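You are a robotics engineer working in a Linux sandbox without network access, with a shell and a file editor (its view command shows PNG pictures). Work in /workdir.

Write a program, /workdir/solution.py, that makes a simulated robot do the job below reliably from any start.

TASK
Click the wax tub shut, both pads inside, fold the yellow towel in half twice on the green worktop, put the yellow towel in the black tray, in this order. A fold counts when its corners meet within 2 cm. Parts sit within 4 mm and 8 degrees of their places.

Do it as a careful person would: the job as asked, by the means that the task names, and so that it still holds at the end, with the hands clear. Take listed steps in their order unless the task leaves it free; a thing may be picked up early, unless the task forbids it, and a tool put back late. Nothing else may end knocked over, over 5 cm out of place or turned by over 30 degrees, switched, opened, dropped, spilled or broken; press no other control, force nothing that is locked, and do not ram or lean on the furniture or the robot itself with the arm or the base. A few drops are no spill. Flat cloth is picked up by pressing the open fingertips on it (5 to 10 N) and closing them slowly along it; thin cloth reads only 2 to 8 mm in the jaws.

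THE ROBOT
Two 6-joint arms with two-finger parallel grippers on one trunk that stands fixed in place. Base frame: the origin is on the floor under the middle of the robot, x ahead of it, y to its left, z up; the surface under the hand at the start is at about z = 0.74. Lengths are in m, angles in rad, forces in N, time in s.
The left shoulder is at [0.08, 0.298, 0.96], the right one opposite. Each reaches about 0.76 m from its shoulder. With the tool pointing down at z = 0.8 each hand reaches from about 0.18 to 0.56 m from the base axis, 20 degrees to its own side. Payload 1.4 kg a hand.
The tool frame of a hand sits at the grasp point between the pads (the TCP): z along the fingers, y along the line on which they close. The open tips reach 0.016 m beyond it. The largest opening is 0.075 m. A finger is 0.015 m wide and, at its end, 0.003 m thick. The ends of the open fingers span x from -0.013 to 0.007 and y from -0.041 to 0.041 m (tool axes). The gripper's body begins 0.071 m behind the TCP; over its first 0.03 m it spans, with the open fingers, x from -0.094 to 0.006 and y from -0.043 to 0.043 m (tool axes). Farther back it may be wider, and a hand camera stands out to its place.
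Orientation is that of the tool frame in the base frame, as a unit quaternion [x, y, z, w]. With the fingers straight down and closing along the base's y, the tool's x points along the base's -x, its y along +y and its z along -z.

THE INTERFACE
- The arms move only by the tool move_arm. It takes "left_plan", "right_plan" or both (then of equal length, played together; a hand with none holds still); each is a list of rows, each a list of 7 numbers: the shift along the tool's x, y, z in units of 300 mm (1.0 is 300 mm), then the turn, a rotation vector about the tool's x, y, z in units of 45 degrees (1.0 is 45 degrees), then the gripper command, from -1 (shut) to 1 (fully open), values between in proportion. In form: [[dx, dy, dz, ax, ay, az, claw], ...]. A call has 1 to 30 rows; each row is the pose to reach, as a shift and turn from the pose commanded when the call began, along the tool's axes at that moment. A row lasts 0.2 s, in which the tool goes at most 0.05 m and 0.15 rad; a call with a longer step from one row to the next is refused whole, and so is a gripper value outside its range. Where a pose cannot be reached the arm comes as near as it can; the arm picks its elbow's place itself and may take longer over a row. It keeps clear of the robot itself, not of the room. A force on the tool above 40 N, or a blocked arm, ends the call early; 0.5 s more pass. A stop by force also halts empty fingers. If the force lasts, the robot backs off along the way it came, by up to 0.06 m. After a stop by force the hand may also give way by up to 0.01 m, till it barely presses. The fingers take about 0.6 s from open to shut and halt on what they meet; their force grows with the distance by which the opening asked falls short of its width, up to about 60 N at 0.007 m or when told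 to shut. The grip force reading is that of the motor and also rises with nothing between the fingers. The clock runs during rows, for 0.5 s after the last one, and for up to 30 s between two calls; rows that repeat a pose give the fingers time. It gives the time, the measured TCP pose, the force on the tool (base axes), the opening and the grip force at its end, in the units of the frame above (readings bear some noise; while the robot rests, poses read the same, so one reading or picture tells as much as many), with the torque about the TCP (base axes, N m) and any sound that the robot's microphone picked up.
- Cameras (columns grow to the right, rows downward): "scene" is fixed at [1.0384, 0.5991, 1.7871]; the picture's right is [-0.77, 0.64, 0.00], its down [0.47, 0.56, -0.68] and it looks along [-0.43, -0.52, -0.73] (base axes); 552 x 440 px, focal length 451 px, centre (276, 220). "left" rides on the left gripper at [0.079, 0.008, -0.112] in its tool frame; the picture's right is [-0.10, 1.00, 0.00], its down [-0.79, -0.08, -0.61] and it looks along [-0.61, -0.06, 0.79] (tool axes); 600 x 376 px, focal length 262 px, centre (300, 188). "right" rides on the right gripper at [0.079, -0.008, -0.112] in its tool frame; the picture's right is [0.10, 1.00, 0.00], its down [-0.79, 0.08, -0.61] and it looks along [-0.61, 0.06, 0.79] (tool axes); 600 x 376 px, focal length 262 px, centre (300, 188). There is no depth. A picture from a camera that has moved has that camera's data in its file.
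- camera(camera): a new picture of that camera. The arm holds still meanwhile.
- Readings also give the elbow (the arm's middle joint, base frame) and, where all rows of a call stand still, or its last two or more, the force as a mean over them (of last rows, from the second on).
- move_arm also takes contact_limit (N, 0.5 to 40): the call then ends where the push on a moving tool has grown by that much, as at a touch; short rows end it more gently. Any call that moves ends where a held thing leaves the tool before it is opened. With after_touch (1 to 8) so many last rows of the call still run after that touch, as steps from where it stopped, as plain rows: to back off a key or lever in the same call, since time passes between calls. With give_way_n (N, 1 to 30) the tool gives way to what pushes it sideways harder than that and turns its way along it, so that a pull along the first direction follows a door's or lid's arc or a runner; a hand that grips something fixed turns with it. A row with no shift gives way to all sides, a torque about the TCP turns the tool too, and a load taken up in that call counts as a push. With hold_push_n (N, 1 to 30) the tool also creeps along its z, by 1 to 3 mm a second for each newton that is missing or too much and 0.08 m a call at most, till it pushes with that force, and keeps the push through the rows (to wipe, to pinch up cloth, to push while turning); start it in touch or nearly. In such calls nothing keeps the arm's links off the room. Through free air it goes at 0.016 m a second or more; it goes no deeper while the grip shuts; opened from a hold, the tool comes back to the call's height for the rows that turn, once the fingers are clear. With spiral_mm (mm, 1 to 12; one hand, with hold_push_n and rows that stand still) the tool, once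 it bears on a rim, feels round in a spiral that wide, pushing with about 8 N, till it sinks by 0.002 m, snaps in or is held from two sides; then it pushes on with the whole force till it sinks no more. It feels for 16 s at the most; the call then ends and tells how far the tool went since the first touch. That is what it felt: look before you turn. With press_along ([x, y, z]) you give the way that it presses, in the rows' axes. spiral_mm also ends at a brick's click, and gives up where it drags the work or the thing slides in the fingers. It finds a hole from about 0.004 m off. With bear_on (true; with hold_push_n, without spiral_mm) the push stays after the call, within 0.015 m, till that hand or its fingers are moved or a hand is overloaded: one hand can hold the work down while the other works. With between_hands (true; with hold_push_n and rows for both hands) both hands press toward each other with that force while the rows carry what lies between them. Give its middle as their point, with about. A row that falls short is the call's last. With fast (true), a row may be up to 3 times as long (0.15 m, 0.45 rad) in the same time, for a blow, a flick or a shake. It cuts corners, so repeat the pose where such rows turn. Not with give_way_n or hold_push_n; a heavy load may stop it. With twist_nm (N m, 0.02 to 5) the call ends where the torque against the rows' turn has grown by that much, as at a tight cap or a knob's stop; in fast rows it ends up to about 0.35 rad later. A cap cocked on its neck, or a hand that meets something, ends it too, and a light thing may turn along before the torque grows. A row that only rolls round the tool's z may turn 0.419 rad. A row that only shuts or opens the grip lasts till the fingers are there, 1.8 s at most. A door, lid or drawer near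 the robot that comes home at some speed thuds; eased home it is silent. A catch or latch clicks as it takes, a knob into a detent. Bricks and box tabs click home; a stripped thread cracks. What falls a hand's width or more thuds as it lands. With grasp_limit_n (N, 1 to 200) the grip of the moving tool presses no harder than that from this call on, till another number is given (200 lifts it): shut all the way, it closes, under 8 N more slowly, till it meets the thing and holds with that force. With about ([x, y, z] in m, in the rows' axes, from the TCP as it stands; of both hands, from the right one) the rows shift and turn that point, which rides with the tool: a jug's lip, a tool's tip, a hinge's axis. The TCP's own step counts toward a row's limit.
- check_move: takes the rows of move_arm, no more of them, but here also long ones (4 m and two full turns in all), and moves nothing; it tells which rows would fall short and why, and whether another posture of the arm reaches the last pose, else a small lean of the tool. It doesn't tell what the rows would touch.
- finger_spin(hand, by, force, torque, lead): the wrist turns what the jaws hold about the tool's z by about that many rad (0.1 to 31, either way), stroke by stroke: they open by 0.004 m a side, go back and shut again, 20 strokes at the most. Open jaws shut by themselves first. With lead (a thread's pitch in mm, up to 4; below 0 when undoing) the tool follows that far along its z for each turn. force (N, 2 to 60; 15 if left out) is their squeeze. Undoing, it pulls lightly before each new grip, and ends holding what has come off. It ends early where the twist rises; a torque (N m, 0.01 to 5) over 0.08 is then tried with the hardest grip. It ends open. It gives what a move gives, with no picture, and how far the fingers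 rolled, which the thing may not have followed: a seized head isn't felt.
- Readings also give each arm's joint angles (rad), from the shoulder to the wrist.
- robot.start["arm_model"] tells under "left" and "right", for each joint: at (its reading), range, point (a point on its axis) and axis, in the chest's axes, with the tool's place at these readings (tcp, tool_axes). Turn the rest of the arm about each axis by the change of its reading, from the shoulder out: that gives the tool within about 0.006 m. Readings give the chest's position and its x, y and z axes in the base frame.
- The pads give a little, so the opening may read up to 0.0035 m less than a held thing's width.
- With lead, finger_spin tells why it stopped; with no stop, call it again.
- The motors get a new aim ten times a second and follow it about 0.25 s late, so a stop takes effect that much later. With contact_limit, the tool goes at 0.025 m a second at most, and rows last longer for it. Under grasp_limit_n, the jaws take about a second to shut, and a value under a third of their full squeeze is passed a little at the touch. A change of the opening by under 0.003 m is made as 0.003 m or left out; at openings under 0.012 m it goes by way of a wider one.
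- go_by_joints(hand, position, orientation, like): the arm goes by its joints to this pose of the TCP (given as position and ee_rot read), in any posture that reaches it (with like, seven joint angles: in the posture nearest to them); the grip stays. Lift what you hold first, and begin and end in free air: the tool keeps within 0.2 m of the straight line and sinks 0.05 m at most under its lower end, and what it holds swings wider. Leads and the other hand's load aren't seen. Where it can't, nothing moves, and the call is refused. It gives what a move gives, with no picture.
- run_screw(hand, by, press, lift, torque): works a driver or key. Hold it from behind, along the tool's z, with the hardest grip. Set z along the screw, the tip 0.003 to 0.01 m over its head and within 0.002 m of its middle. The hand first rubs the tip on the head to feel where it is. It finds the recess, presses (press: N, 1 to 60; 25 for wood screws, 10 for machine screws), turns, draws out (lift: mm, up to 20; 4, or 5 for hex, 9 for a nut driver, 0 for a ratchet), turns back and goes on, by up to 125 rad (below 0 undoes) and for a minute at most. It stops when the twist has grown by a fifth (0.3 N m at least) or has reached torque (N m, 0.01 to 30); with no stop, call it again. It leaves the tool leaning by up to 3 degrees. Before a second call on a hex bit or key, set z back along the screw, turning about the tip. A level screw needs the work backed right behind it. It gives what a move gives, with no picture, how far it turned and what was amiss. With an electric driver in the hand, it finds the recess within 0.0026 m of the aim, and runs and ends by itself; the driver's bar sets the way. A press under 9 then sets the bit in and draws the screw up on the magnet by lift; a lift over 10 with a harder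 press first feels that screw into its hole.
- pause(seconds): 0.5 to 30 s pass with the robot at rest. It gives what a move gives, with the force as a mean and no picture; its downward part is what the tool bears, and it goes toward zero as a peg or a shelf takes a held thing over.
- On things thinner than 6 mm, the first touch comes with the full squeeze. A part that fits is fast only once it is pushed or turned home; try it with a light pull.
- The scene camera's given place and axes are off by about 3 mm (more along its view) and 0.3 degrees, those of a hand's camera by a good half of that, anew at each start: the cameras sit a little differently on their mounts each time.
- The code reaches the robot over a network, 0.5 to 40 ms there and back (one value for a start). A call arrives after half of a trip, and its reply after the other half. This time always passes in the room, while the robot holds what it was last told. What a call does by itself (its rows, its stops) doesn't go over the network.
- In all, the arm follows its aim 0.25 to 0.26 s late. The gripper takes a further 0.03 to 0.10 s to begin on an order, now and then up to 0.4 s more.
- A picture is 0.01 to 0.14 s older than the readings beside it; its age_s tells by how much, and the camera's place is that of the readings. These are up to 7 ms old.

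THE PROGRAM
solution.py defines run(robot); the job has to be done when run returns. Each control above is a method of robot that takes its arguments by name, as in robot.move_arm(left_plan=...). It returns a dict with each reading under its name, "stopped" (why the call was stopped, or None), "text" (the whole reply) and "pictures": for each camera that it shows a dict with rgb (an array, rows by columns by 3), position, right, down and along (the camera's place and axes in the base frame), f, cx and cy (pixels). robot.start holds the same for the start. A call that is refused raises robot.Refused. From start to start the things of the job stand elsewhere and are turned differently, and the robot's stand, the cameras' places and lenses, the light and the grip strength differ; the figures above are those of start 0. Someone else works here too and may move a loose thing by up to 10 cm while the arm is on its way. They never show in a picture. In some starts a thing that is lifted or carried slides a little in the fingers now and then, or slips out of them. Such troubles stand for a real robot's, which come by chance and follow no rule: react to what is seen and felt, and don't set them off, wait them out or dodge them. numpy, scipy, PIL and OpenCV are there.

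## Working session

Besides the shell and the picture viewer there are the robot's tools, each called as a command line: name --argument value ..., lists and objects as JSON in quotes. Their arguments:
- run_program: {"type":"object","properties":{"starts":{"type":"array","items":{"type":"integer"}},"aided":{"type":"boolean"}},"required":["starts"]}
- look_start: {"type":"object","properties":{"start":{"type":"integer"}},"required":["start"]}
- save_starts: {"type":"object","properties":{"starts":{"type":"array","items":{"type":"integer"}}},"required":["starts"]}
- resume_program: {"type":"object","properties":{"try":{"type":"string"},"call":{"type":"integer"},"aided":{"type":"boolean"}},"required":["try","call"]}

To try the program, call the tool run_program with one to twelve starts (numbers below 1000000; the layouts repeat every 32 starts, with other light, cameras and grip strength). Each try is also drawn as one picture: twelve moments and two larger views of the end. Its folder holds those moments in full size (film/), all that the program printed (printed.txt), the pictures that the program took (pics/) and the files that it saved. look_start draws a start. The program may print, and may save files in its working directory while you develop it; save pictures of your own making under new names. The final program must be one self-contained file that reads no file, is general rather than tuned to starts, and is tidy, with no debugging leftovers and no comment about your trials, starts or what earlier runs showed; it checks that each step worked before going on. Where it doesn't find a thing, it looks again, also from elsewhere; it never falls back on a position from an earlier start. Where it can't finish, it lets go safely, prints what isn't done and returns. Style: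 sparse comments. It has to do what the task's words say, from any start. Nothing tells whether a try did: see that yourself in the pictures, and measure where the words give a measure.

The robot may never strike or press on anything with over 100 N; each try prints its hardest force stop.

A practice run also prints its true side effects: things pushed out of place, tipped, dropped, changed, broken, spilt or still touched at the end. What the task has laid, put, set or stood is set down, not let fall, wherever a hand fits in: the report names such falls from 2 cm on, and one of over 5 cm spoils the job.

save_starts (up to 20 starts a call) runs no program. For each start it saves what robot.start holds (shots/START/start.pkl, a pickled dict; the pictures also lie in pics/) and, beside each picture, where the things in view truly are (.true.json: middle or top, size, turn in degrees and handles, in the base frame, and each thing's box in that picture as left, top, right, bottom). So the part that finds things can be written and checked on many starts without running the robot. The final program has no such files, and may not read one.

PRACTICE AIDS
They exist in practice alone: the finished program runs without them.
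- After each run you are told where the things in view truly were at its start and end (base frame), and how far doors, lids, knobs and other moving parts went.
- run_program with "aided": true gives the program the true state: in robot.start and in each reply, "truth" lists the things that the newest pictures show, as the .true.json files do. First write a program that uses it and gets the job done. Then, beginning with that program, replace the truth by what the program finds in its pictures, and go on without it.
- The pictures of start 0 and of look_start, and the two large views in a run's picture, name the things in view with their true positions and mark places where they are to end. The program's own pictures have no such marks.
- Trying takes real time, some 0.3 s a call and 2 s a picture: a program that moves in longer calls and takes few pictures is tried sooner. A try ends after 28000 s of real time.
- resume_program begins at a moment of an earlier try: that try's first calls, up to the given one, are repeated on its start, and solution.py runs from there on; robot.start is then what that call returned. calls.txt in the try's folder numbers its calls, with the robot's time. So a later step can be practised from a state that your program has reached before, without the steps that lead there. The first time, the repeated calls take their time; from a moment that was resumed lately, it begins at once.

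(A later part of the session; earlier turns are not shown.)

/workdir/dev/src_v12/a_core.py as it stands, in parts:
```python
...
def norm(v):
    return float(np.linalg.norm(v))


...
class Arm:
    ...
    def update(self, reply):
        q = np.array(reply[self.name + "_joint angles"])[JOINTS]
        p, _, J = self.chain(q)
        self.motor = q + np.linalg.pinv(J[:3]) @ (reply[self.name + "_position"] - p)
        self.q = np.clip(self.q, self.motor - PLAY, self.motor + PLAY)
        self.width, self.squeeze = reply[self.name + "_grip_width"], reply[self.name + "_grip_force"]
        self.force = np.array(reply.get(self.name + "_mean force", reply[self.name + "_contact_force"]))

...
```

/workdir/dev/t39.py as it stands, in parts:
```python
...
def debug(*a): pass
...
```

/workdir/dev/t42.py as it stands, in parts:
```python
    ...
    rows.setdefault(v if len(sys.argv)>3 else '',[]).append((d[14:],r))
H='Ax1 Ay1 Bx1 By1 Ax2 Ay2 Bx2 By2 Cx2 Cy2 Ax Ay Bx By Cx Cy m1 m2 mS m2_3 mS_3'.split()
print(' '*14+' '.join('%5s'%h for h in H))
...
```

```bash
cd /workdir && cat > dev/t49.py <<'E'
import sys,glob,re,numpy as np
np.set_printoptions(precision=2,suppress=True,linewidth=250)
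X=[];Y=[];N=[]
for d in sorted(sum([glob.glob('/workdir/runs/%s_*'%a) for a in sys.argv[1].split(',')],[])):
    try: T=open(d+'/debug.txt').read()
    except: continue
    if 'MARK second_fold' not in T: continue
    s=T[T.index('MARK first_fold'):T.index('MARK second_fold')]
    G=lambda tag:[np.array(eval(x),float) for x in re.findall(r'TOWEL %s (\[\[.*\]\])'%tag,s)]
    if not G('FOLD1'): continue
    def tips(tag):
        l=re.findall(r' %s \| (.*)'%tag,s)[-1]
        return np.array([x.split() for x in re.findall(r'tip \[(.*?)\]',l)],float),[float(x) for x in re.findall(r'w ([\d.]+)',l)],np.array([x.split() for x in re.findall(r'F \[(.*?)\]',l)],float)
    S0,F1=G('')[-1],G('FOLD1')[-1]
    def fr(C):
        l=C[3,:2]-C[2,:2]; l/=np.linalg.norm(l); return np.array([[l[1],-l[0],0],[l[0],l[1],0],[0,0,1]])
    M0,M=fr(S0),fr(F1)
    pr,sh,li,la=tips('pressed'),tips('shut'),tips('lift'),tips('laid')
    edge=np.array([re.findall(r'approach %s \[.*?\] \[(.*?)\]'%h,s)[-1].split() for h in ('left','right')],float)
    far=np.array([re.findall(r'corner \w+ %s \[(.*?)\]'%h,s)[-1].split() for h in ('left','right')],float)
    o=[float((re.findall(r'overhang %s \[(-?\d+)'%h,s) or [2])[-1]) for h in ('left','right')]
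    f={}
    for i,h in enumerate('lr'):
        f.update({h+'w':li[1][i],h+'thin':float(li[1][i]<2.95),h+'over':o[i]})
        for k,v in (('pr',M0@(pr[0][i]-edge[i])),('sh',M0@(sh[0][i]-pr[0][i])),('la',M@(la[0][i]-far[i]))):
            f.update({h+k+c:x for c,x in zip('xyz',v)})
    f['angle']=np.degrees(np.arcsin(M[1,0])); f['farx']=far[1,0]; f['fary']=far[1,1]; f['span']=np.linalg.norm(far[0]-far[1]); f['near']=np.linalg.norm(edge[0]-edge[1]); f['hands']=np.linalg.norm(la[0][0]-la[0][1])
    X.append(list(f.values())); Y.append(np.r_[(M@(F1[0]-F1[3]))[:2],(M@(F1[1]-F1[2]))[:2]]); N.append(d)
X,Y=np.array(X),np.array(Y); K=list(f); print(len(X),Y.mean(0),Y.std(0))
C=np.corrcoef(np.c_[X,Y].T)[:len(K),len(K):]
for j,k in enumerate(K): print(k.ljust(7),'%7.1f %5.1f'%(X[:,j].mean(),X[:,j].std()),C[j])
for t,name in enumerate(('Ax','Ay','Bx','By')):
    use=[]
    def loo(u):
        A=np.c_[X[:,u],np.ones(len(X))]; H=A@np.linalg.pinv(A); return np.sqrt(np.mean(((Y[:,t]-H@Y[:,t])/(1-np.diag(H)))**2))
    for _ in range(4):
        j=min((j for j in range(len(K)) if j not in use),key=lambda j:loo(use+[j])); use.append(j)
        print(name,[K[u] for u in use],round(loo(use),2),np.linalg.lstsq(np.c_[X[:,use],np.ones(len(X))],Y[:,t],rcond=None)[0][:-1])
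E
python3 dev/t49.py 124,125,126,127,128,129,130,131,132,133,134,136,141,142,143,145,146,148,154,155,156,157
```

```text
95 [-3.41  0.7   1.9  12.86] [4.06 2.29 4.89 3.32]
lw          3.9   0.5 [-0.01  0.11 -0.12 -0.14]
lthin       0.0   0.2 [-0.29 -0.05 -0.05  0.01]
lover       1.3   4.3 [ 0.18  0.24  0.38 -0.06]
lprx       11.0   2.1 [ 0.08  0.02 -0.05  0.04]
lpry        1.8   1.2 [-0.06  0.17  0.23  0.22]
lprz        1.2   1.5 [-0.16  0.08 -0.11  0.06]
lshx        6.0   2.1 [ 0.04 -0.18 -0.11 -0.07]
lshy        0.3   0.6 [-0.26  0.22  0.16  0.14]
lshz        0.5   0.3 [-0.23  0.04  0.09  0.37]
llax      -31.8   1.5 [ 0.25 -0.19 -0.09 -0.08]
llay      -13.6   1.5 [-0.19  0.51  0.18  0.23]
llaz       18.0   0.9 [ 0.12 -0.13 -0.01  0.08]
rw          3.4   0.7 [-0.04  0.18  0.14 -0.27]
rthin       0.4   0.5 [-0.   -0.16 -0.11  0.33]
rover       1.8   4.8 [ 0.34 -0.19  0.17 -0.26]
rprx        9.0   2.0 [ 0.18 -0.06  0.03 -0.2 ]
rpry       -0.6   1.2 [-0.15 -0.32 -0.48 -0.04]
rprz       -2.6   1.3 [-0.04 -0.01 -0.13  0.11]
rshx        5.8   2.6 [-0.1  -0.01 -0.25 -0.24]
rshy       -0.9   1.2 [ 0.29  0.28  0.34 -0.18]
rshz        0.8   0.7 [-0.07 -0.37 -0.22 -0.04]
rlax      -31.9   1.9 [ 0.04  0.17  0.2  -0.09]
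rlay       24.8   1.7 [-0.15 -0.13  0.07  0.53]
rlaz       17.9   0.9 [ 0.13 -0.15  0.1   0.22]
angle      -7.5   4.0 [ 0.09  0.01  0.07 -0.31]
farx      530.3  25.0 [ 0.01 -0.09 -0.13  0.22]
fary     -185.6  67.9 [ 0.14  0.16  0.44 -0.01]
span      358.5   1.2 [ 0.12 -0.21 -0.03  0.08]
near      314.6   2.0 [0.   0.06 0.04 0.11]
hands     320.1   2.6 [ 0.04  0.29  0.05 -0.18]
Ax ['rover'] 3.98 [0.29]
Ax ['rover', 'lshy'] 3.89 [ 0.28 -1.66]
Ax ['rover', 'lshy', 'llax'] 3.77 [ 0.26 -2.01  0.75]
Ax ['rover', 'lshy', 'llax', 'lover'] 3.73 [ 0.21 -2.19  0.86  0.18]
Ay ['llay'] 2.02 [0.77]
Ay ['llay', 'rshz'] 1.86 [ 0.73 -1.15]
Ay ['llay', 'rshz', 'rpry'] 1.8 [ 0.64 -1.22 -0.47]
Ay ['llay', 'rshz', 'rpry', 'lshy'] 1.72 [ 0.62 -1.25 -0.57  1.02]
Bx ['rpry'] 4.38 [-2.01]
Bx ['rpry', 'lover'] 4.2 [-1.74  0.32]
Bx ['rpry', 'lover', 'rlay'] 3.95 [-2.27  0.37  0.98]
Bx ['rpry', 'lover', 'rlay', 'rshy'] 3.76 [-2.07  0.35  1.11  1.07]
By ['rlay'] 2.88 [1.03]
By ['rlay', 'llay'] 2.65 [1.17 0.77]
By ['rlay', 'llay', 'rshx'] 2.54 [ 1.21  0.7  -0.32]
By ['rlay', 'llay', 'rshx', 'lshz'] 2.49 [ 1.09  0.62 -0.34  2.04]
```

```bash
cd /workdir && python3 - <<'E'
import re
src=open('dev/t49.py').read()
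src=src[:src.index("C=np.corrcoef")]
import sys; sys.argv=['','124,125,126,127,128,129,130,131,132,133,134,136,141,142,143,145,146,148,154,155,156,157']
exec(src)
g=lambda k:X[:,K.index(k)]
miss=(g('lpry')+g('rpry'))/2; apart=g('near')+g('lpry')-g('rpry')+4
il=-(g('span')-apart)/2+5+miss; ir=(g('span')-apart)/2+5+miss
el,er=g('llay')-il,g('rlay')-ir
F=dict(lpry=g('lpry'),rpry=g('rpry'),near=g('near'),span=g('span'),el=el,er=er,rthin=g('rthin'),angle=g('angle'),fary=g('fary')/100,farx=g('farx')/100,llax=g('llax'),rlax=g('rlax'))
for k,v in F.items(): print(k,v.mean().round(1),v.std().round(1))
def fit(t,keys):
    A=np.c_[np.array([F[k] for k in keys]).T,np.ones(len(X))]; c=np.linalg.lstsq(A,Y[:,t],rcond=None)[0]; r=Y[:,t]-A@c
    se=np.sqrt(np.diag(np.linalg.inv(A.T@A))*r.var())
    print('Ax Ay Bx By'.split()[t],round(r.std(),2),' '.join('%s %.2f(%.2f)'%(k,a,b) for k,a,b in zip(keys,c,se)))
for t in range(4): fit(t,list(F))
for t in (1,3): fit(t,['el','er']); fit(t,['el','er','lpry','rpry','near'])
print(np.corrcoef([el,er,F['angle'],F['fary'],F['farx'],F['rpry'],F['lpry']]))
E
```

```text
95 [-3.41  0.7   1.9  12.86] [4.06 2.29 4.89 3.32]
lpry 1.8 1.2
rpry -0.6 1.2
near 314.6 2.0
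span 358.5 1.2
el -0.5 1.3
er 0.5 1.5
rthin 0.4 0.5
angle -7.5 4.0
fary -1.9 0.7
farx 5.3 0.3
llax -31.8 1.5
rlax -31.9 1.9
Ax 3.67 lpry -0.37(0.46) rpry -1.36(0.63) near 0.00(0.22) span 0.58(0.38) el -0.55(0.38) er -0.50(0.30) rthin 0.28(0.82) angle 0.05(0.22) fary -0.35(0.91) farx 3.21(2.81) llax 0.67(0.30) rlax -0.04(0.23)
Ay 1.72 lpry 0.35(0.22) rpry -0.73(0.30) near 0.23(0.10) span -0.62(0.18) el 0.76(0.18) er 0.05(0.14) rthin -0.86(0.38) angle -0.19(0.10) fary -0.43(0.43) farx -1.63(1.32) llax -0.11(0.14) rlax 0.22(0.11)
Bx 3.64 lpry 0.20(0.46) rpry -1.17(0.63) near -0.21(0.22) span -0.36(0.37) el -0.40(0.38) er 1.16(0.30) rthin -0.92(0.81) angle -0.21(0.22) fary 1.49(0.90) farx -1.33(2.79) llax -0.32(0.30) rlax 0.24(0.23)
By 2.13 lpry 0.28(0.27) rpry 0.38(0.37) near -0.05(0.13) span 0.21(0.22) el 0.10(0.22) er 1.37(0.18) rthin 1.75(0.48) angle -0.08(0.13) fary 0.52(0.53) farx 1.53(1.64) llax -0.18(0.17) rlax -0.10(0.13)
Ay 2.13 el 0.51(0.17) er 0.30(0.14)
Ay 1.97 el 0.74(0.19) er 0.11(0.15) lpry 0.65(0.20) rpry -0.32(0.19) near 0.09(0.11)
By 2.47 el -0.04(0.19) er 1.46(0.17)
By 2.35 el 0.26(0.22) er 1.55(0.17) lpry 0.47(0.24) rpry 0.60(0.23) near -0.04(0.13)
[[ 1.    0.06  0.26  0.09 -0.12 -0.23 -0.45]
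 [ 0.06  1.   -0.12  0.2   0.03 -0.31  0.16]
 [ 0.26 -0.12  1.    0.5  -0.81 -0.56 -0.33]
 [ 0.09  0.2   0.5   1.   -0.42 -0.75 -0.04]
 [-0.12  0.03 -0.81 -0.42  1.    0.5   0.07]
 [-0.23 -0.31 -0.56 -0.75  0.5   1.   -0.09]
 [-0.45  0.16 -0.33 -0.04  0.07 -0.09  1.  ]]
```

```bash
cd /workdir && cat > dev/t50.py <<'E'
import sys,glob,re,numpy as np
np.set_printoptions(precision=2,suppress=True,linewidth=250)
X=[];Y=[];N=[]
for d in sorted(sum([glob.glob('/workdir/runs/%s_*'%a) for a in sys.argv[1].split(',')],[])):
    try: T=open(d+'/debug.txt').read()
    except: continue
    if 'MARK stow' not in T: continue
    s=T[T.index('MARK second_fold'):T.index('MARK stow')]
    if len(re.findall('overhang',s))>1: continue
    G=lambda tag:[np.array(eval(x),float) for x in re.findall(r'TOWEL %s (\[\[.*\]\])'%tag,s)]
    def tips(tag):
        l=re.findall(r' %s \| (.*)'%tag,s)[-1]
        return np.array(re.findall(r'tip \[(.*?)\]',l)[0].split(),float),float(re.findall(r'w ([\d.]+)',l)[0])
    F1,F2,Fa=G('')[0],G('FOLD2')[-1],G('far')[-1]
    l=F1[3,:2]-F1[2,:2]; l/=np.linalg.norm(l); M=np.array([[l[1],-l[0],0],[l[0],l[1],0],[0,0,1]])
    pr,sh,li,la=tips('pressed'),tips('shut'),tips('lift'),tips('laid')
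    edge=np.array(re.findall(r'approach right \[.*?\] \[(.*?)\]',s)[-1].split(),float)
    far=np.array(re.findall(r'corner \w+ right \[(.*?)\]',s)[-1].split(),float)
    b=[float(x) for x in re.findall(r'back ([\d.]+)',s)[-2:]]
    pitch=float(re.findall(r'pitch ([\d.]+)',s)[-1]); rad=float((re.findall(r'radius ([\d.]+)',s) or [146])[-1])
    size=float(re.findall(r'size=([\d.]+)',T)[0]) if 'size=' in T else 0
    f=dict(w=li[1],over=float((re.findall(r'overhang right \[(-?\d+)',s) or [15])[-1]),pitch=pitch,rad=rad,b0=b[0],db=b[1]-b[0],lean=float(re.findall(r'lean (-?[\d.]+)',s)[-1]),new=float(int(d[14:17])>=154))
    for k,v in (('pr',M@(pr[0]-edge)),('sh',M@(sh[0]-pr[0])),('la',M@(la[0]-far)+[b[1],0,0])):
        f.update({k+c:x for c,x in zip('xyz',v)})
    f['angle']=np.degrees(np.arcsin(M[1,0])); f['farx']=far[0]/100; f['fary']=far[1]/100
    f.update({'T'+k:x for k,x in zip(('Ax','Ay','Bx','By'),np.r_[(M@(F1[0]-F1[3]))[:2],(M@(F1[1]-F1[2]))[:2]])})
    f.update({'Tfar'+k:x for k,x in zip('xy',M@(far-Fa[3]))}); f.update({'Tedge'+k:x for k,x in zip('xy',M@(edge-F1[2]))})
    X.append(list(f.values())); Y.append(np.r_[(M@(F2[1]-F2[3]))[:2],(M@(F2[2]-F2[3]))[:2]]); N.append(d)
X,Y=np.array(X),np.array(Y); K=list(f); print(len(X),Y.mean(0),Y.std(0))
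C=np.corrcoef(np.c_[X,Y].T)[:len(K),len(K):]
for j,k in enumerate(K): print(k.ljust(7),'%7.1f %5.1f'%(X[:,j].mean(),X[:,j].std()),C[j])
for truth in (0,1):
  for t,name in enumerate(('Bx','By','Cx','Cy')):
    use=[]
    def loo(u):
        A=np.c_[X[:,u],np.ones(len(X))]; H=A@np.linalg.pinv(A); return np.sqrt(np.mean(((Y[:,t]-H@Y[:,t])/(1-np.diag(H)))**2))
    o=[]
    for _ in range(5):
        j=min((j for j in range(len(K)) if j not in use and (truth or K[j][0]!='T')),key=lambda j:loo(use+[j])); use.append(j); o.append(round(loo(use),2))
    print(name,[K[u] for u in use],np.array(o),np.linalg.lstsq(np.c_[X[:,use],np.ones(len(X))],Y[:,t],rcond=None)[0][:-1])
E
python3 dev/t50.py 124,125,126,127,128,129,130,131,132,133,134,136,141,142,143,145,146,148,154,155,156,157
```

```text
Traceback (most recent call last):
  File "/workdir/dev/t50.py", line 8, in <module>
    s=T[T.index('MARK second_fold'):T.index('MARK stow')]
        ~~~~~~~^^^^^^^^^^^^^^^^^^^^
ValueError: substring not found
```

```bash
cd /workdir && ls && wc -l src/*.py && cat src/a_core.py
```

```text
__pycache__
dev
mk.sh
pics
runs
shots
solution.py
src
start0
  345 src/a_core.py
  404 src/b_vision.py
  338 src/c_tub.py
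  343 src/d_towel.py
   27 src/e_survey.py
   35 src/f_lid.py
   23 src/f_main.py
   33 src/f_near.py
   10 src/f_stow.py
   34 src/f_stroke.py
   15 src/f_tub.py
   19 src/g_final.py
 1626 total
"""Put two wax pads in their tub, click its lid shut, fold the towel twice and lay it in the tray."""
from contextlib import suppress
from itertools import product

import cv2
import numpy as np
from scipy.optimize import least_squares
from scipy.spatial.transform import Rotation

TABLE = 0.74
CLOTH = TABLE + 0.004
UP = np.array([0.0, 0.0, 1.0])
OPEN = 0.075
TIP = np.array([0.002, 0.0, 0.016])
JOINTS = [0, 1, 3, 4, 5, 6]
# Per joint: the lag that friction causes, the play in the gears (rad) and the stiffness (N m / rad).
LAG = np.array([0.006, 0.022, 0.015, 0.011, 0.007, 0.009])
PLAY = np.array([0.0033, 0.0017, 0.0004, 0.0008, 0.0016, 0.0019])
STIFF = np.array([80.0, 80.0, 80.0, 40.0, 10.0, 10.0])
CARRY = TABLE + 0.105
RIM, LID_SEAT = 0.064, 0.052
TRAY, TRAY_RIM = 0.26, 0.04
GRIP_HEIGHT = {"pad": 0.007, "lid": 0.0045}
SQUEEZE = {"pad": 25, "lid": 45}
# By layers of cloth: what the jaws have to read at the first grip, the second and so on.
LEAST_WIDTHS = {1: (0.0018, 0.0018, 0.0014), 2: (0.005, 0.005, 0.004), 4: (0.0127, 0.0124, 0.012, 0.011, 0.0096, 0.0077)}
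# Grips on the folded towel: how far before the middle of its fold, how much is taken in, and the hand's tilt.
STACK_GRIPS = [(0.028, 0.058, 0.26), (0.028, 0.068, 0.2), (0.016, 0.058, 0.26), (0.04, 0.064, 0.22)]
# Round things as cylinders: radius, bottom, top.
SHAPES = {
    "pad": [(0.0225, 0.001, 0.016)],
    "lid": [(0.030, 0.0, 0.015)],
    "tub": [(0.027, 0.0, 0.064), (0.029, 0.049, 0.051)],
    "mouth": [(0.0247, RIM, RIM)],
}
KINDS = ("pad", "lid", "tub")


class Trouble(Exception):
    """The job can't be finished."""


    """A step failed and is worth another try."""


def rot(v):
    return Rotation.from_rotvec(v).as_matrix()


def rotvec(R):
    return Rotation.from_matrix(R).as_rotvec()


def norm(v):
    return float(np.linalg.norm(v))


def unit(v):
    return np.asarray(v, float) / max(norm(v), 1e-9)


def at(p, z):
    return np.array([p[0], p[1], z], float)


def heading(v):
    return float(np.arctan2(v[1], v[0]))


def way(angle):
    return np.array([np.cos(angle), np.sin(angle), 0.0])


def facing(yaw, tilt=0.0, toward=None):
    """Fingers down, the camera looking along yaw; the fingers lean by tilt toward a heading."""
    lean = np.cross(way(yaw if toward is None else toward), UP)
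    return rot(lean * tilt) @ rot(UP * yaw) @ np.diag([-1.0, 1.0, -1.0])


class Arm:
    """Kinematics of one arm; offsets and shift take the motors' readings to the hand's true pose."""

    def __init__(self, name, start):
        model = start["arm_model"][name]
        chest = np.array(start["chest position"])
        self.name = name
        self.side = 1 if name == "left" else -1
        self.zero = np.array(model["at"])[JOINTS]
        self.low, self.high = np.array(model["range"])[JOINTS].T
        self.low[2] = 0.38
        self.points = np.array(model["point"])[JOINTS] + chest
        self.axes = np.array([unit(model["axis"][j]) for j in JOINTS])
        self.tcp = np.array(model["tcp"]) + chest
        self.frame = Rotation.from_matrix(np.array(model["tool_axes"]).T).as_matrix()
        self.base = at(self.points[0], 0)
        self.offsets, self.shift = np.zeros(6), np.zeros(3)
        self.opening = OPEN
        self.q = self.zero
        self.update(start)
        self.sent, self.adrift = self.motor, False

    def update(self, reply):
        q = np.array(reply[self.name + "_joint angles"])[JOINTS]
        p, _, J = self.chain(q)
        self.motor = q + np.linalg.pinv(J[:3]) @ (reply[self.name + "_position"] - p)
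        self.q = np.clip(self.q, self.motor - PLAY, self.motor + PLAY)
        self.width, self.squeeze = reply[self.name + "_grip_width"], reply[self.name + "_grip_force"]
        self.force = np.array(reply.get(self.name + "_mean force", reply[self.name + "_contact_force"]))

    @property
    def p(self):
        return self.fk(self.q)[0]

    @property
    def R(self):
        return self.fk(self.q)[1]

    def chain(self, q):
        """The TCP's pose as the robot reckons it, and its Jacobian."""
        R, t = np.eye(3), np.zeros(3)
        points, axes = np.zeros((6, 3)), np.zeros((6, 3))
        for i, turn in enumerate(rot(self.axes * (q - self.zero)[:, None])):
            points[i], axes[i] = R @ self.points[i] + t, R @ self.axes[i]
            t = t + R @ (self.points[i] - turn @ self.points[i])
            R = R @ turn
        p = R @ self.tcp + t
        return p, R @ self.frame, np.vstack([np.cross(axes, p - points).T, axes.T])

    def fk(self, q):
        """The true pose of the point between the fingertips, and its Jacobian."""
        p, R, J = self.chain(q + self.offsets)
        J[:3] += np.cross(J[3:].T, R @ TIP).T
        return p + R @ TIP + self.shift, R, J

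    def ik(self, p, R, q):
        weight = np.array([1, 1, 1, 0.3, 0.3, 0.3])
        for _ in range(40):
            now_p, now_R, J = self.fk(q)
            error = np.r_[p - now_p, rotvec(R @ now_R.T)] * weight
            if norm(error) < 2e-5:
                break
            J = J * weight[:, None]
            step = J.T @ np.linalg.solve(J @ J.T + 2e-5 * np.eye(6), error)
            stuck = np.where(step > 0, q >= self.high, q <= self.low)
            if stuck.any():
                step = np.linalg.lstsq(J * ~stuck, error, rcond=1e-3)[0]
            q = np.clip(q + step * min(1, 0.3 / max(np.abs(step).max(), 1e-9)), self.low, self.high)
        return q, norm(error)

    def bend(self, p, R, margin=0.08):
        """The elbow's angle at a pose; 0 if the pose is out of reach."""
        q, error = self.ik(p, R, np.array([-self.bearing(p), 0.7, 1.4, 0.8, 1.57, 0.0]))
        return q[2] * (error < 3e-4 and np.all(q > self.low + margin) and np.all(q < self.high - margin))

    def leaning(self, p, R, toward):
        """Leans an orientation toward a heading till the arm gets to p without stretching."""
        for tilt in np.radians(np.arange(0, 37, 4)):
            leant = rot(np.cross(way(toward), UP) * tilt) @ R
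            if self.bend(p, leant) > 0.8:
                break
        return leant

    def lag(self, q):
        """How far each joint trails its command; the shoulder's friction grows with its load."""
        lag = LAG + PLAY
        lag[1] += 0.045 * (norm(self.chain(q)[0][:2] - self.base[:2]) - 0.4)
        return lag

    def bearing(self, p):
        return heading(np.asarray(p)[:2] - self.base[:2])


class Rig:
    """Moves the soft arms; commands lead each joint by its friction lag."""

    def __init__(self, robot):
        self.robot = robot
        self.left, self.right = Arm("left", robot.start), Arm("right", robot.start)
        self.arms = (self.left, self.right)
        self.scene_fix = np.zeros(6)
        self.reply = robot.start
        self.snapped, self.rested = False, True

    def take(self, reply):
        self.reply, self.rested = reply, False
        self.snapped |= "snap" in str(reply.get("heard"))
        for arm in self.arms:
            arm.update(reply)

    def play(self, plans, **options):
        """plans: for each arm, rows of (joint angles, opening). Returns why it stopped early, if it did."""
        rows = {arm: [(arm.sent, arm.opening)] for arm in plans}
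        for i in range(len(next(iter(plans.values())))):
            now = {arm: np.clip(plan[i][0], arm.low + 0.01, arm.high - 0.01) for arm, plan in plans.items()}
            ends = [(arm.chain(rows[arm][-1][0]), arm.chain(q)) for arm, q in now.items()]
            parts = 1 + int(max(max(norm(a[0] - b[0]) / 0.045, norm(rotvec(a[1].T @ b[1])) / 0.14) for a, b in ends))
            for arm, q in now.items():
                rows[arm] += [(part, plans[arm][i][1]) for part in np.linspace(rows[arm][-1][0], q, parts + 1)[1:]]
        for first in range(1, len(next(iter(rows.values()))), 30):
            call = {}
            for arm in rows:
                p0, R0, _ = arm.chain(arm.sent)
                call[arm.name + "_plan"] = []
                for q, opening in rows[arm][first:first + 30]:
                    p, R, _ = arm.chain(q)
                    row = np.r_[R0.T @ (p - p0) / 0.3, rotvec(R0.T @ R) / (np.pi / 4), np.clip(2 * opening / OPEN - 1, -1, 1)]
                    call[arm.name + "_plan"].append(row.tolist())
            self.take(self.robot.move_arm(**call, **options))
            stop = self.reply["stopped"] or ("out of reach" if "out of reach" in self.reply["text"] else None)
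            for arm in rows:
                arm.sent, arm.opening = rows[arm][first:first + 30][-1]
            if stop:
                for arm in rows:
                    arm.sent, arm.opening, arm.adrift = arm.motor, rows[arm][first][1], True
                return stop
        return None

    def anchor(self, arm):
        """Rows count from the last command, which is unknown once a call has ended early; this sets it anew."""
        p, R, _ = arm.chain(arm.sent)
        with suppress(self.robot.Refused):
            self.take(self.robot.go_by_joints(hand=arm.name, position=p.tolist(), like=np.insert(arm.sent, 2, 0).tolist(),
                                              orientation=Rotation.from_matrix(R).as_quat().tolist()))
            arm.adrift = False
            debug('anchored', mm(arm.chain(arm.motor)[0] - p))

    def move(self, paths, step=0.03, hold=1, opening=None, **options):
        """paths: for each arm, the same number of (fingertip position, orientation) waypoints."""
        for arm in paths:
            if arm.adrift and arm.p[2] > TABLE + 0.085:
                self.anchor(arm)
        poses = {arm: [] for arm in paths}
        last = {arm: (arm.p, arm.R) for arm in paths}
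        for i in range(len(next(iter(paths.values())))):
            turns = {arm: rotvec(last[arm][1].T @ paths[arm][i][1]) for arm in paths}
            parts = 1 + int(max(max(norm(paths[a][i][0] - last[a][0]) / step, norm(turns[a]) / min(0.13, 6 * step))
                                for a in paths))
            for arm in paths:
                p0, R0 = last[arm]
                for t in np.arange(1, parts + 1) / parts:
                    poses[arm].append((p0 + (paths[arm][i][0] - p0) * t, R0 @ rot(turns[arm] * t)))
                last[arm] = paths[arm][i]
        plans = {}
        for arm in paths:
            q, reached, lead, plan = arm.q, arm.q, np.zeros(6), []
            for p, R in poses[arm]:
                q, error = arm.ik(p, R, q)
                if error > 0.02:
                    raise Again("a place is out of reach")
                moved = np.abs(q - reached) > 0.003
                lead = np.where(moved, np.sign(q - reached), lead)
                reached = np.where(moved, q, reached)
                plan.append((q + lead * arm.lag(q), arm.opening if opening is None else opening))
            plans[arm] = plan + plan[-1:] * hold
        return self.play(plans, **options)

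    def creep(self, aims):
        """Eases the joints' commands over to these angles."""
        rows = 2 + int(max(np.max(np.abs(aim - arm.motor) - arm.lag(arm.q)) for arm, aim in aims.items()).clip(0) / 0.01)
        plans = {}
        for arm, aim in aims.items():
            taut = arm.motor + np.clip(aim - arm.motor, -0.7 * arm.lag(arm.q), 0.7 * arm.lag(arm.q))
            plans[arm] = [(q, arm.opening) for q in np.linspace(taut, aim, rows)]
        return self.play(plans)

    def settle(self, goals, across=0.001, height=0.002, tries=6):
        """Creeps up on fingertip positions: the shoulder sets the height, the wrist the rest; the elbow is too jerky."""
        last = {arm: np.zeros(6) for arm in goals}
        for _ in range(tries):
            aims = {}
            for arm, goal in goals.items():
                p, _, J = arm.fk(arm.q)
                error, step = goal - p, np.zeros(6)
                if abs(error[2]) > height:
                    step[[1, 3, 4]] = np.linalg.lstsq(J[:3, [1, 3, 4]], error, rcond=0.02)[0]
                elif norm(error[:2]) > across:
                    step[3:5] = np.linalg.lstsq(J[:2, 3:5], error[:2], rcond=0.02)[0]
                step = np.clip(step, -0.08, 0.08) * (np.abs(step) > 0.002)
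                if step.any():
                    fresh = arm.q + step + np.sign(step) * arm.lag(arm.q) * np.where(step * last[arm] < 0, 0.75, 0.9)
                    further = arm.sent + np.sign(step) * np.clip(np.abs(step), 0.0035, 0.012)
                    aims[arm] = np.where(step == 0, arm.motor, np.where(step * last[arm] > 0, further, fresh))
                last[arm] = step
            if not aims or self.creep(aims):
                break

    def allows(self, arm, poses):
        """Whether the arm gets to these poses, one after another, clear of the robot itself."""
        if not all(arm.bend(p, R) for p, R in poses):
            return False
        if min((p - 0.13 * R[:, 2])[0] for p, R in poses) > 0.33:
            return True
        p0, R0, _ = arm.chain(arm.sent)
        q, rows = arm.q, []
        for p, R in poses:
            q = arm.ik(p - [0.01, 0, 0.012], R, q)[0]
            p, R, _ = arm.chain(q)
            rows.append(np.r_[R0.T @ (p - p0) / 0.3, rotvec(R0.T @ R) / (np.pi / 4), 1].tolist())
        return "fall short" not in self.robot.check_move(**{arm.name + "_plan": rows})["text"]

    def bearing_on(self, arm, force):
        """Joint commands that make the fingertips push with this force where they stand."""
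        give = arm.fk(arm.q)[2][:3].T @ force / STIFF
        return arm.motor + give + np.clip(give, -LAG, LAG)

    def grip(self, arms, opening, rows=3, **options):
        return self.play({arm: [(arm.motor, w) for w in np.linspace(arm.opening, opening, rows + 1)[1:]] + [(arm.motor, opening)]
                          for arm in arms}, **options)

    def park(self, arms, opening=None):
        """Takes the hands up and aside, out of the scene camera's way."""
        paths = {}
        for arm in arms:
            above = at(arm.p, max(arm.p[2], TABLE + 0.12))
            aside = np.array([0.29, arm.side * 0.38, 0.93])
            if norm(arm.p - aside) > 0.03:
                paths[arm] = [(above, arm.leaning(above, arm.R, arm.bearing(above))), (aside, facing(0))]
        if paths:
            self.move(paths, step=0.04, opening=opening)

    def slide(self, arm, p, R, shift, opening):
        """Presses the fingertips on a thing and slides it along the worktop."""
        self.move({arm: [(p + shift / 2 + UP * 0.07, R), (p + UP * 0.03, R)]}, opening=opening)
        self.move({arm: [(p, R), (p + shift, R)]}, step=0.006)
        self.move({arm: [(p + shift + UP * 0.07, R)]})

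    def look(self, arm=None):
        if arm and not self.rested:
            # A hand comes to rest later than its readings do.
            self.take(self.robot.pause(seconds=0.7))
            self.rested = True
        name = arm.name if arm else "scene"
        return View(self.robot.camera(camera=name)["pictures"][name], arm, self.scene_fix)

    def seek(self, finder, name):
        """What finder makes of the scene camera's view or, failing that, of the hands' views from above."""
        for arm, y in ((None, 0), (None, 0), (self.right, -0.35), (self.right, -0.1), (self.left, 0.1)):
            self.park(self.arms)
            if arm:
                self.move({arm: [(np.array([0.28, y, 0.98]), facing(0))]}, step=0.04)
            found = finder(self.look(arm))
            if found is not None:
                return found
        raise Trouble(f"the {name} can't be found")
```

```bash
cd /workdir && cat src/d_towel.py
```

```text
class Hold:
    """A hand's hold on an edge of the cloth; inward leads from that edge across the cloth."""

    def __init__(self, arm, edge, inward, yaw, bite, tilt=0.0):
        self.arm, self.edge, self.inward, self.yaw = arm, edge, inward, yaw
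        self.opening, self.tilt, self.pitch = bite + 0.006, tilt, 0.0
        self.grip, self.target, self.radius, self.flat = None, None, None, 0.0

    def facing(self, tilt):
        return rot(np.cross(way(self.yaw), UP) * self.pitch) @ facing(self.yaw, tilt, heading(self.inward))

    def pose(self, p):
        toward = heading(self.inward) if self.inward[0] > 0.7 else self.arm.bearing(p)
        return p, self.arm.leaning(p, self.facing(self.tilt), toward)

    def suit(self, places):
        """Leans the hand forward, for the whole of the hold, till it gets to these places at their tilts."""
        for self.pitch in np.radians(np.arange(0, 25, 4)):
            if all(self.arm.bend(p, self.facing(tilt)) > 0.8 for p, tilt in places):
                break

    def over(self, height):
        """The pose with the outer fingertip so high above the worktop, just outside the edge."""
        jaws = self.inward * np.cos(self.tilt) + UP * np.sin(self.tilt)
        return self.pose(at(self.edge - self.inward * 0.006, TABLE + height) + jaws * self.opening / 2)

    def arc(self, half, degrees):
        """A pose on the arc round the place where the fold is to lie; midway it is flatter, so the cloth stays slack."""
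        angle = np.radians(degrees)
        hinge = at(self.target - self.inward * half, TABLE)
        radius = self.radius * (1 - self.flat * max(np.sin(2 * angle) - 0.3, 0) / 0.7)
        return self.pose(hinge + radius * (self.inward * np.cos(angle) + UP * np.sin(angle)))


class Towel:
    """Both hands fold the near edge onto the far one; the right folds the strip and draws it into the tray."""

    def __init__(self, rig, tub):
        self.rig, self.tub = rig, tub
        self.size = None
        self.holds = []
        self.tries = 0

    def find(self, layers):
        """The towel's corners, if it lies flat in so many layers."""
        def corners_in(view):
            corners = towel_corners(view, TABLE + 0.004 * layers)
            if corners is None:
                return None
            sides = np.linalg.norm(corners - np.roll(corners, -1, 0), axis=1)
            size = sides[1:].mean() if layers == 1 else self.size
            expected = size / np.array([1 + (layers > 2), 1 + (layers > 1)] * 2)
            debug('find', mm(corners[:, :2]).tolist(), mm(sides - expected))
            tw(self.rig)
            if size > 0.2 and np.all(np.abs(sides - expected - 0.004 * layers) < 0.032 + 0.002 * layers):
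                self.size = size
                return corners

        return self.rig.seek(corners_in, "towel, flat and square,")

    def approach(self, holds, locate):
        """Comes down over the edges; locate(hold, view, slack) tells where a hand's edge really is."""
        rig, slack = self.rig, min(0.03 + 0.01 * self.tries, 0.07)
        for height in (0.08, 0.045, 0.045, 0.045):
            rig.move({h.arm: [h.over(height)] for h in holds}, opening=holds[0].opening)
            shifts = []
            for hold in holds:
                edge = locate(hold, rig.look(hold.arm), slack)
                debug('approach', hold.arm.name, mm(hold.edge), edge is not None and mm(edge))
                if edge is None or norm(edge[:2] - hold.edge[:2]) > slack:
                    raise Again("the towel isn't where it was seen")
                shifts.append(norm(edge[:2] - hold.edge[:2]))
                hold.edge = edge
            if height < 0.05 and max(shifts) < 0.009:
                return
        raise Again("the towel's edge can't be made out")

    def gather(self, holds, opening):
        """Works the jaws slowly over to an opening while the fingertips press on the cloth."""
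        rig, arms = self.rig, [hold.arm for hold in holds]
        for _ in range(4):
            rig.play({arm: [(rig.bearing_on(arm, -(P.get('press', 7) if holds[0].opening > 0.05 else 7) * UP), arm.opening)] * 2 for arm in arms})
            show(rig, 'pressed', arms)
            # The jaws take no step under 3 mm without opening first.
            steps = int(np.clip(min(abs(opening - arm.opening) for arm in arms) / 0.0033, 1, 16 if holds[0].tilt else 8))
            plans = {}
            for hold, arm in zip(holds, arms):
                # A tilted hand has to sink as it shuts, to keep its outer finger down.
                change = opening - arm.opening
                rise = np.linalg.pinv(arm.fk(arm.q)[2]) @ np.r_[UP * np.sin(hold.tilt) * change / 2, 0, 0, 0]
                plans[arm] = [(arm.sent + rise * t, arm.opening + change * t) for t in np.arange(1, steps + 1) / steps]
            if not rig.play(plans, grasp_limit_n=200) or any(abs(opening - arm.width) < 0.012 for arm in arms):
                break
            for arm in arms:
                arm.opening = arm.width

    def pinch(self, holds, layers):
        """Sets one finger on the cloth and the other on the worktop beside it, presses, shuts them slowly and lifts."""
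        rig, arms, height = self.rig, [hold.arm for hold in holds], 0.016 + 0.004 * layers
        rig.move({h.arm: [h.over(height)] for h in holds}, step=0.012)
        rig.settle({h.arm: h.over(height)[0] for h in holds}, across=0.0015, height=0.005)
        rig.move({h.arm: [h.over(-0.002)] for h in holds}, step=0.005)
        if any(arm.p[2] > TABLE + 0.025 for arm in arms):
            raise Again("a finger has landed on something")
        self.holds = holds
        for hold in holds:
            hold.grip = hold.arm.p
        self.gather(holds, 0.0)
        rig.grip(arms, 0.0, rows=1)
        show(rig, 'shut', arms)
        # Jaws that a stop has halted squeeze again only on a changed order.
        halted = [arm for arm in arms if arm.squeeze < 15]
        if halted:
            rig.play({arm: [(arm.motor, opening) for opening in (0.004, 0.0, 0.0)] for arm in halted})
            show(rig, 'resqueezed', arms)
        widths = LEAST_WIDTHS[layers]
        widths = P.get('least', widths) if layers == 4 else widths
        if any(arm.width < widths[min(self.tries, len(widths)) - 1] for arm in arms):
            # Opened the way they were shut, the fingers put the layers back as they lay.
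            for arm in arms:
                arm.opening = max(arm.width, 0.012)
            self.gather(holds, holds[0].opening)
            self.holds = []
            rig.move({h.arm: [h.pose(at(h.arm.p, TABLE + 0.1))] for h in holds})
            shots(rig, 'UNDONE', arms, False)
            raise Again("the jaws hold too few layers")
        self.carry({arm: [(at(arm.p, TABLE + 0.04), arm.R)] for arm in arms}, step=0.012)
        shots(rig, 'lift', arms, False)
        if any(arm.width < widths[-1] for arm in arms):
            raise Again("a layer has slipped")

    def carry(self, paths, step=0.02, hold=1):
        """Moves with the cloth in hand."""
        for _ in range(3):
            stop = self.rig.move(paths, step=step, hold=hold)
            if any(arm.width < 0.0012 for arm in paths):
                raise Again("the towel has slipped")
            if not stop:
                return
            paths = {arm: path[-1:] for arm, path in paths.items()}
        raise Again("the hand is held up")

    def let_go(self):
        """Lowers what the hands hold, opens them and lifts them clear."""
        rig, holds, self.holds = self.rig, self.holds, []
        if holds:
            rig.move({h.arm: [h.pose(at(h.arm.p, TABLE + 0.02))] for h in holds}, step=0.012, contact_limit=12)
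            rig.grip([h.arm for h in holds], holds[0].opening, rows=2)
            rig.move({h.arm: [h.pose(at(h.arm.p, TABLE + 0.1))] for h in holds})

    def corner(self, arm, guess, normals):
        """A corner that lies on the worktop and its edges' normals, as the scene camera or else the hand sees them."""
        for camera in (None, arm):
            found = find_corner(self.rig.look(camera).towel_border(guess[2]), guess, normals, 0.12, 0.05)
            debug('corner', 'hand' if camera else 'scene', arm.name, found and mm(found[0]))
            if found:
                return found
        raise Again("a far corner can't be seen")

    def overhang(self, hold, layers):
        """How far the held edge would lie beyond the opposite one, reckoned from where the fold is; None if that is hidden."""
        probe = hold.target + way(hold.yaw) * 0.04
        for camera in (hold.arm, None):
            view, half = self.rig.look(camera), 0.07 if camera or layers > 1 else 0.15
            far = rounded_edge(view, probe, hold.inward, 0.0025 * layers, half, 0.02)
            fold = rounded_edge(view, probe - hold.inward * self.size / 2, -hold.inward, 0.01 * layers - 0.003, half, 0.04)
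            if far is not None and fold is not None:
                debug('overhang', hold.arm.name, [round(1000 * (self.size - 2 * (far - fold) @ hold.inward)), 'h' if camera else 's'], 'radius', mm(hold.radius))
                return self.size - 2 * (far - fold) @ hold.inward
        return None

    def lay(self, holds, layers, aim):
        """Lays the held edge on the opposite one, and lays it anew while its overhang is clearly off the aim."""
        half, angles = self.size / 2, (90, 65, 42, 22, 7 + 2 * layers)
        for tries_left in range(3, -1, -1):
            self.carry({h.arm: [h.arc(half, angle) for angle in angles] for h in holds})
            overs = [self.overhang(hold, layers) for hold in holds]
            show(self.rig, 'laid', [h.arm for h in holds])
            tw(self.rig, 'laid')
            misses = [0 if over is None or abs(over - aim) < 0.024 else np.sign(over - aim) for over in overs]
            if not tries_left or not any(misses):
                return
            # A fold rolls on when it is pulled, but goes back only when it is lifted.
            back = (25, 45, 75, 100, 65) if max(misses) > 0 else (25,)
            self.carry({h.arm: [h.arc(half, angle) for angle in back] for h in holds}, step=0.025, hold=0)
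            for hold, miss in zip(holds, misses):
                hold.radius -= 0.014 * miss
            angles = angles[-3:]

    def first_fold(self):
        rig, inset = self.rig, 0.015
        tray = rig.seek(find_tray, "tray")
        corners = self.find(1)
        scene, half = rig.look(), self.size / 2
        ahead, left = towel_axes(corners)
        holds = [Hold(arm, corner - left * arm.side * inset, ahead, heading(-left * arm.side), 0.03)
                 for arm, corner in zip(rig.arms, corners)]

        def near_corner(hold, view, slack):
            side = left * hold.arm.side
            found = find_corner(view.towel_border(), hold.edge + side * inset, [-ahead, side], 0.1, slack)
            return found and found[0] - side * inset

        self.approach(holds, near_corner)
        self.pinch(holds, 1)
        # The far edge is drawn within reach, as far as leaves the fold on the worktop and room beside tray and tub.
        far = max(0.49, worktop_edge(scene) + 0.028 + half * (1 + abs(left[0])))
        middle, apart = (holds[0].edge + holds[1].edge) / 2, (holds[0].grip - holds[1].grip) @ left + 0.004
        miss = ((holds[0].grip + holds[1].grip) / 2 - middle) @ left
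        middle = middle + ahead * (max(far - 0.25, 0.228 + half * abs(left[0])) - middle[0])
        shifts = [max(0.052 - beside(tray, middle + ahead * 0.17 - left * half), 0.0)]
        tubs = find_round(scene, "lid", TABLE + LID_SEAT) or self.tub.known("tub")
        shifts += [(foot - middle) @ left - half - 0.05 for foot in tubs]
        debug('shifts', mm(shifts))
        middle = middle + left * np.clip(min(shifts), -0.02, 0.04)
        self.carry({h.arm: [h.pose(at(middle + left * h.arm.side * apart / 2, TABLE + 0.17))] for h in holds})
        for hold, flat in zip(holds, (0.12, 0.14)):
            hold.target, hold.radius, hold.flat = at(hold.arm.p + ahead * 0.25, CLOTH), 0.1495, flat
        self.carry({h.arm: [h.arc(half, 90)] for h in holds})
        ends = [self.corner(h.arm, h.target + left * h.arm.side * inset, [ahead, left * h.arm.side])[0] for h in holds]
        tw(rig, 'far')
        left = unit(ends[0] - ends[1])
        # The top layer's right corner is to fall a little short: inside the second fold it gains on the outer one.
        middle = (ends[0] + ends[1]) / 2 + left * (0.005 + miss)
        for hold in holds:
            hold.target = middle + left * hold.arm.side * apart / 2
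            hold.inward, hold.yaw = np.cross(left, UP), heading(-left * hold.arm.side)
        self.lay(holds, 1, 0.0)
        self.holds = []
        rig.grip(rig.arms, 0.035, rows=2)
        # The open fingers comb the rolled-up edge flat.
        rig.move({h.arm: [h.pose(at(h.arm.p + h.inward * 0.045, TABLE + 0.027))] for h in holds}, step=0.012)
        rig.move({h.arm: [h.pose(at(h.arm.p - h.inward * 0.04, TABLE + 0.1))] for h in holds})
        shots(rig, 'FOLD1', None, False)

    def take_side(self, hold, back, layers, tray):
        """Takes hold of the right edge, so far back from its far corner."""
        rig, left, ahead = self.rig, hold.inward, way(hold.yaw)
        room = beside(tray, hold.edge)
        debug('room', mm(room))
        if room < 0.028:
            p, R = hold.pose(at(hold.edge + left * 0.08, TABLE + 0.0025 * layers - 0.005))
            rig.slide(hold.arm, p, R, left * (0.045 - min(room, 0.028)), 0.05)
            raise Again("the towel lies too close to the tray")

        def locate(hold, view, slack):
            top = TABLE + 0.0055 * layers
            rim = edge_line(view.towel_border(top), at(hold.edge + ahead * back + left * 0.08, top), ahead)
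            edge = edge_line(view.towel_border(TABLE + 0.003 * layers), hold.edge, -left, 0.05, slack)
            return edge and edge[0] + ahead * ((rim[0] - edge[0]) @ ahead - back if rim else 0)

        self.approach([hold], locate)
        self.pinch([hold], layers)

    def second_fold(self):
        rig, arm, half = self.rig, self.rig.right, self.size / 2
        tray, back = rig.seek(find_tray, "tray"), half / 2 - 0.007
        corners = self.find(2)
        ahead, left = towel_axes(corners)
        hold = Hold(arm, corners[2] - ahead * back, left, heading(ahead), 0.042, 0.14)
        crease = rounded_edge(rig.look(), corners[1] + left * 0.05, -ahead, 0.007, 0.045, 0.025)
        # The left edge is drawn within reach, as far as leaves the fold clear of the tray.
        target = corners[3] - ahead * back - left * 0.02
        while norm((target - arm.base)[:2]) > 0.42 and beside(tray, target) > half + 0.075:
            target = target - left * 0.005
        top, lean = at(target - left * 0.255, TABLE + 0.16), -0.2
        hold.suit([(hold.edge, hold.tilt), (top, 0), (top + left * 0.09, 0), (target - left * 0.04 + UP * 0.02, lean)])
        debug('pitch', np.degrees(hold.pitch))
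        self.take_side(hold, back, 2, tray)
        if crease is not None:
            # The two layers' edges needn't be flush; the crease tells where they end on average.
            back += np.clip(half - (hold.grip - crease) @ ahead - back, -0.012, 0.012) / 2
        debug('back', mm(back))
        hold.tilt, hold.target, hold.radius, hold.flat = 0.0, target, 0.146 + 0.01 * hold.pitch, 0.1
        rise = at(max(hold.edge, top, key=lambda p: p @ left), TABLE + 0.12)
        self.carry({arm: [hold.pose(rise), hold.pose(top), hold.arc(half, 100)]})
        corner, normals = self.corner(arm, at(target + ahead * back, TABLE + 0.008), [left, ahead])
        tw(rig, 'far')
        left = unit(left + normals[0])
        ahead = np.cross(left, UP)
        far = rounded_edge(rig.look(), corner - left * 0.05, ahead, 0.003, 0.045, 0.025)
        back += 0.004 if far is None else (corner - far) @ ahead
        debug('back', mm(back))
        hold.target, hold.inward, hold.yaw, hold.tilt = corner - ahead * back, left, heading(ahead), lean
        self.lay([hold], 2, 0.014)
        debug('lean', np.degrees(np.arcsin(arm.R[:, 2] @ hold.inward)))
        self.holds = []
        rig.grip([arm], 0.055, rows=2)
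        rig.move({arm: [hold.pose(arm.p + left * 0.01 + UP * 0.03), hold.pose(at(arm.p - left * 0.02, TABLE + 0.12))]}, step=0.015)
        shots(rig, 'FOLD2', [arm], True)

    def stow(self):
        """Takes the stack by its fold; the free edges trail over the tray's rim, so that none of them turns under."""
        rig, arm = self.rig, self.rig.right
        tray = rig.seek(find_tray, "tray")
        corners = self.find(4)
        ahead, left = towel_axes(corners)
        nearer, bite, tilt = STACK_GRIPS[(self.tries - 1) % len(STACK_GRIPS)]
        nearer, bite, tilt = P.get('grip', (nearer, bite, tilt))
        debug('PROBE', nearer, bite, tilt)
        hold = Hold(arm, (corners[1] + corners[2]) / 2 - ahead * nearer, left, heading(ahead), bite, tilt)

        def way_in(middle, turn):
            return [middle - way(turn) * 0.022 + way(turn + np.pi / 2) * across + UP * height for across, height in
                    ((0.125, 0.074), (0.05, 0.074), (-0.005, 0.07), (-0.028, 0.058), (-0.042, 0.035))]

        hold.suit([(p, hold.tilt) for p in [hold.edge] + way_in(*tray)])
        self.take_side(hold, self.size / 4 + nearer, 4, tray)
        self.carry({arm: [hold.pose(at(hold.edge + left * 0.01, TABLE + 0.062))]}, step=0.012)
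        for part in (slice(0, 3), slice(3, 5)):
            tray = find_tray(rig.look()) or tray
            hold.yaw, hold.inward = tray[1], way(tray[1] + np.pi / 2)
            self.carry({arm: [hold.pose(p) for p in way_in(*tray)[part]]}, step=0.015)
            shots(rig, 'mid' if part.start else 'over', [arm], False)
        for _ in range(2):
            view = rig.look()
            tray = find_tray(view) or tray
            trailing = towel_extent(view, tray)[1, 1]
            debug('trailing', mm(trailing))
            if not 0.112 < trailing < 0.2 or beside(tray, arm.p) < 0.05 - TRAY:
                break
            self.carry({arm: [hold.pose(arm.p - hold.inward * min(trailing - 0.1, 0.03))]}, step=0.012)
        self.holds = []
        rig.grip([arm], 0.04, rows=4)
        rig.move({arm: [hold.pose(at(arm.p, TABLE + 0.14))]}, step=0.015)
        shots(rig, 'STOWED', [arm], True)
        tray = rig.seek(find_tray, "tray")
        debug('stowed', mm(towel_extent(rig.look(), tray)).tolist())
        if np.abs(towel_extent(rig.look(), tray)).max() > TRAY / 2 - 0.007:
            raise Trouble("the towel doesn't lie inside the tray")

    def do(self, step):
        why = ""
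        for self.tries in range(1, 9):
            try:
                return step()
            except Again as again:
                why = str(again)
                debug('AGAIN', again)
                self.let_go()
        raise Trouble(why)
```

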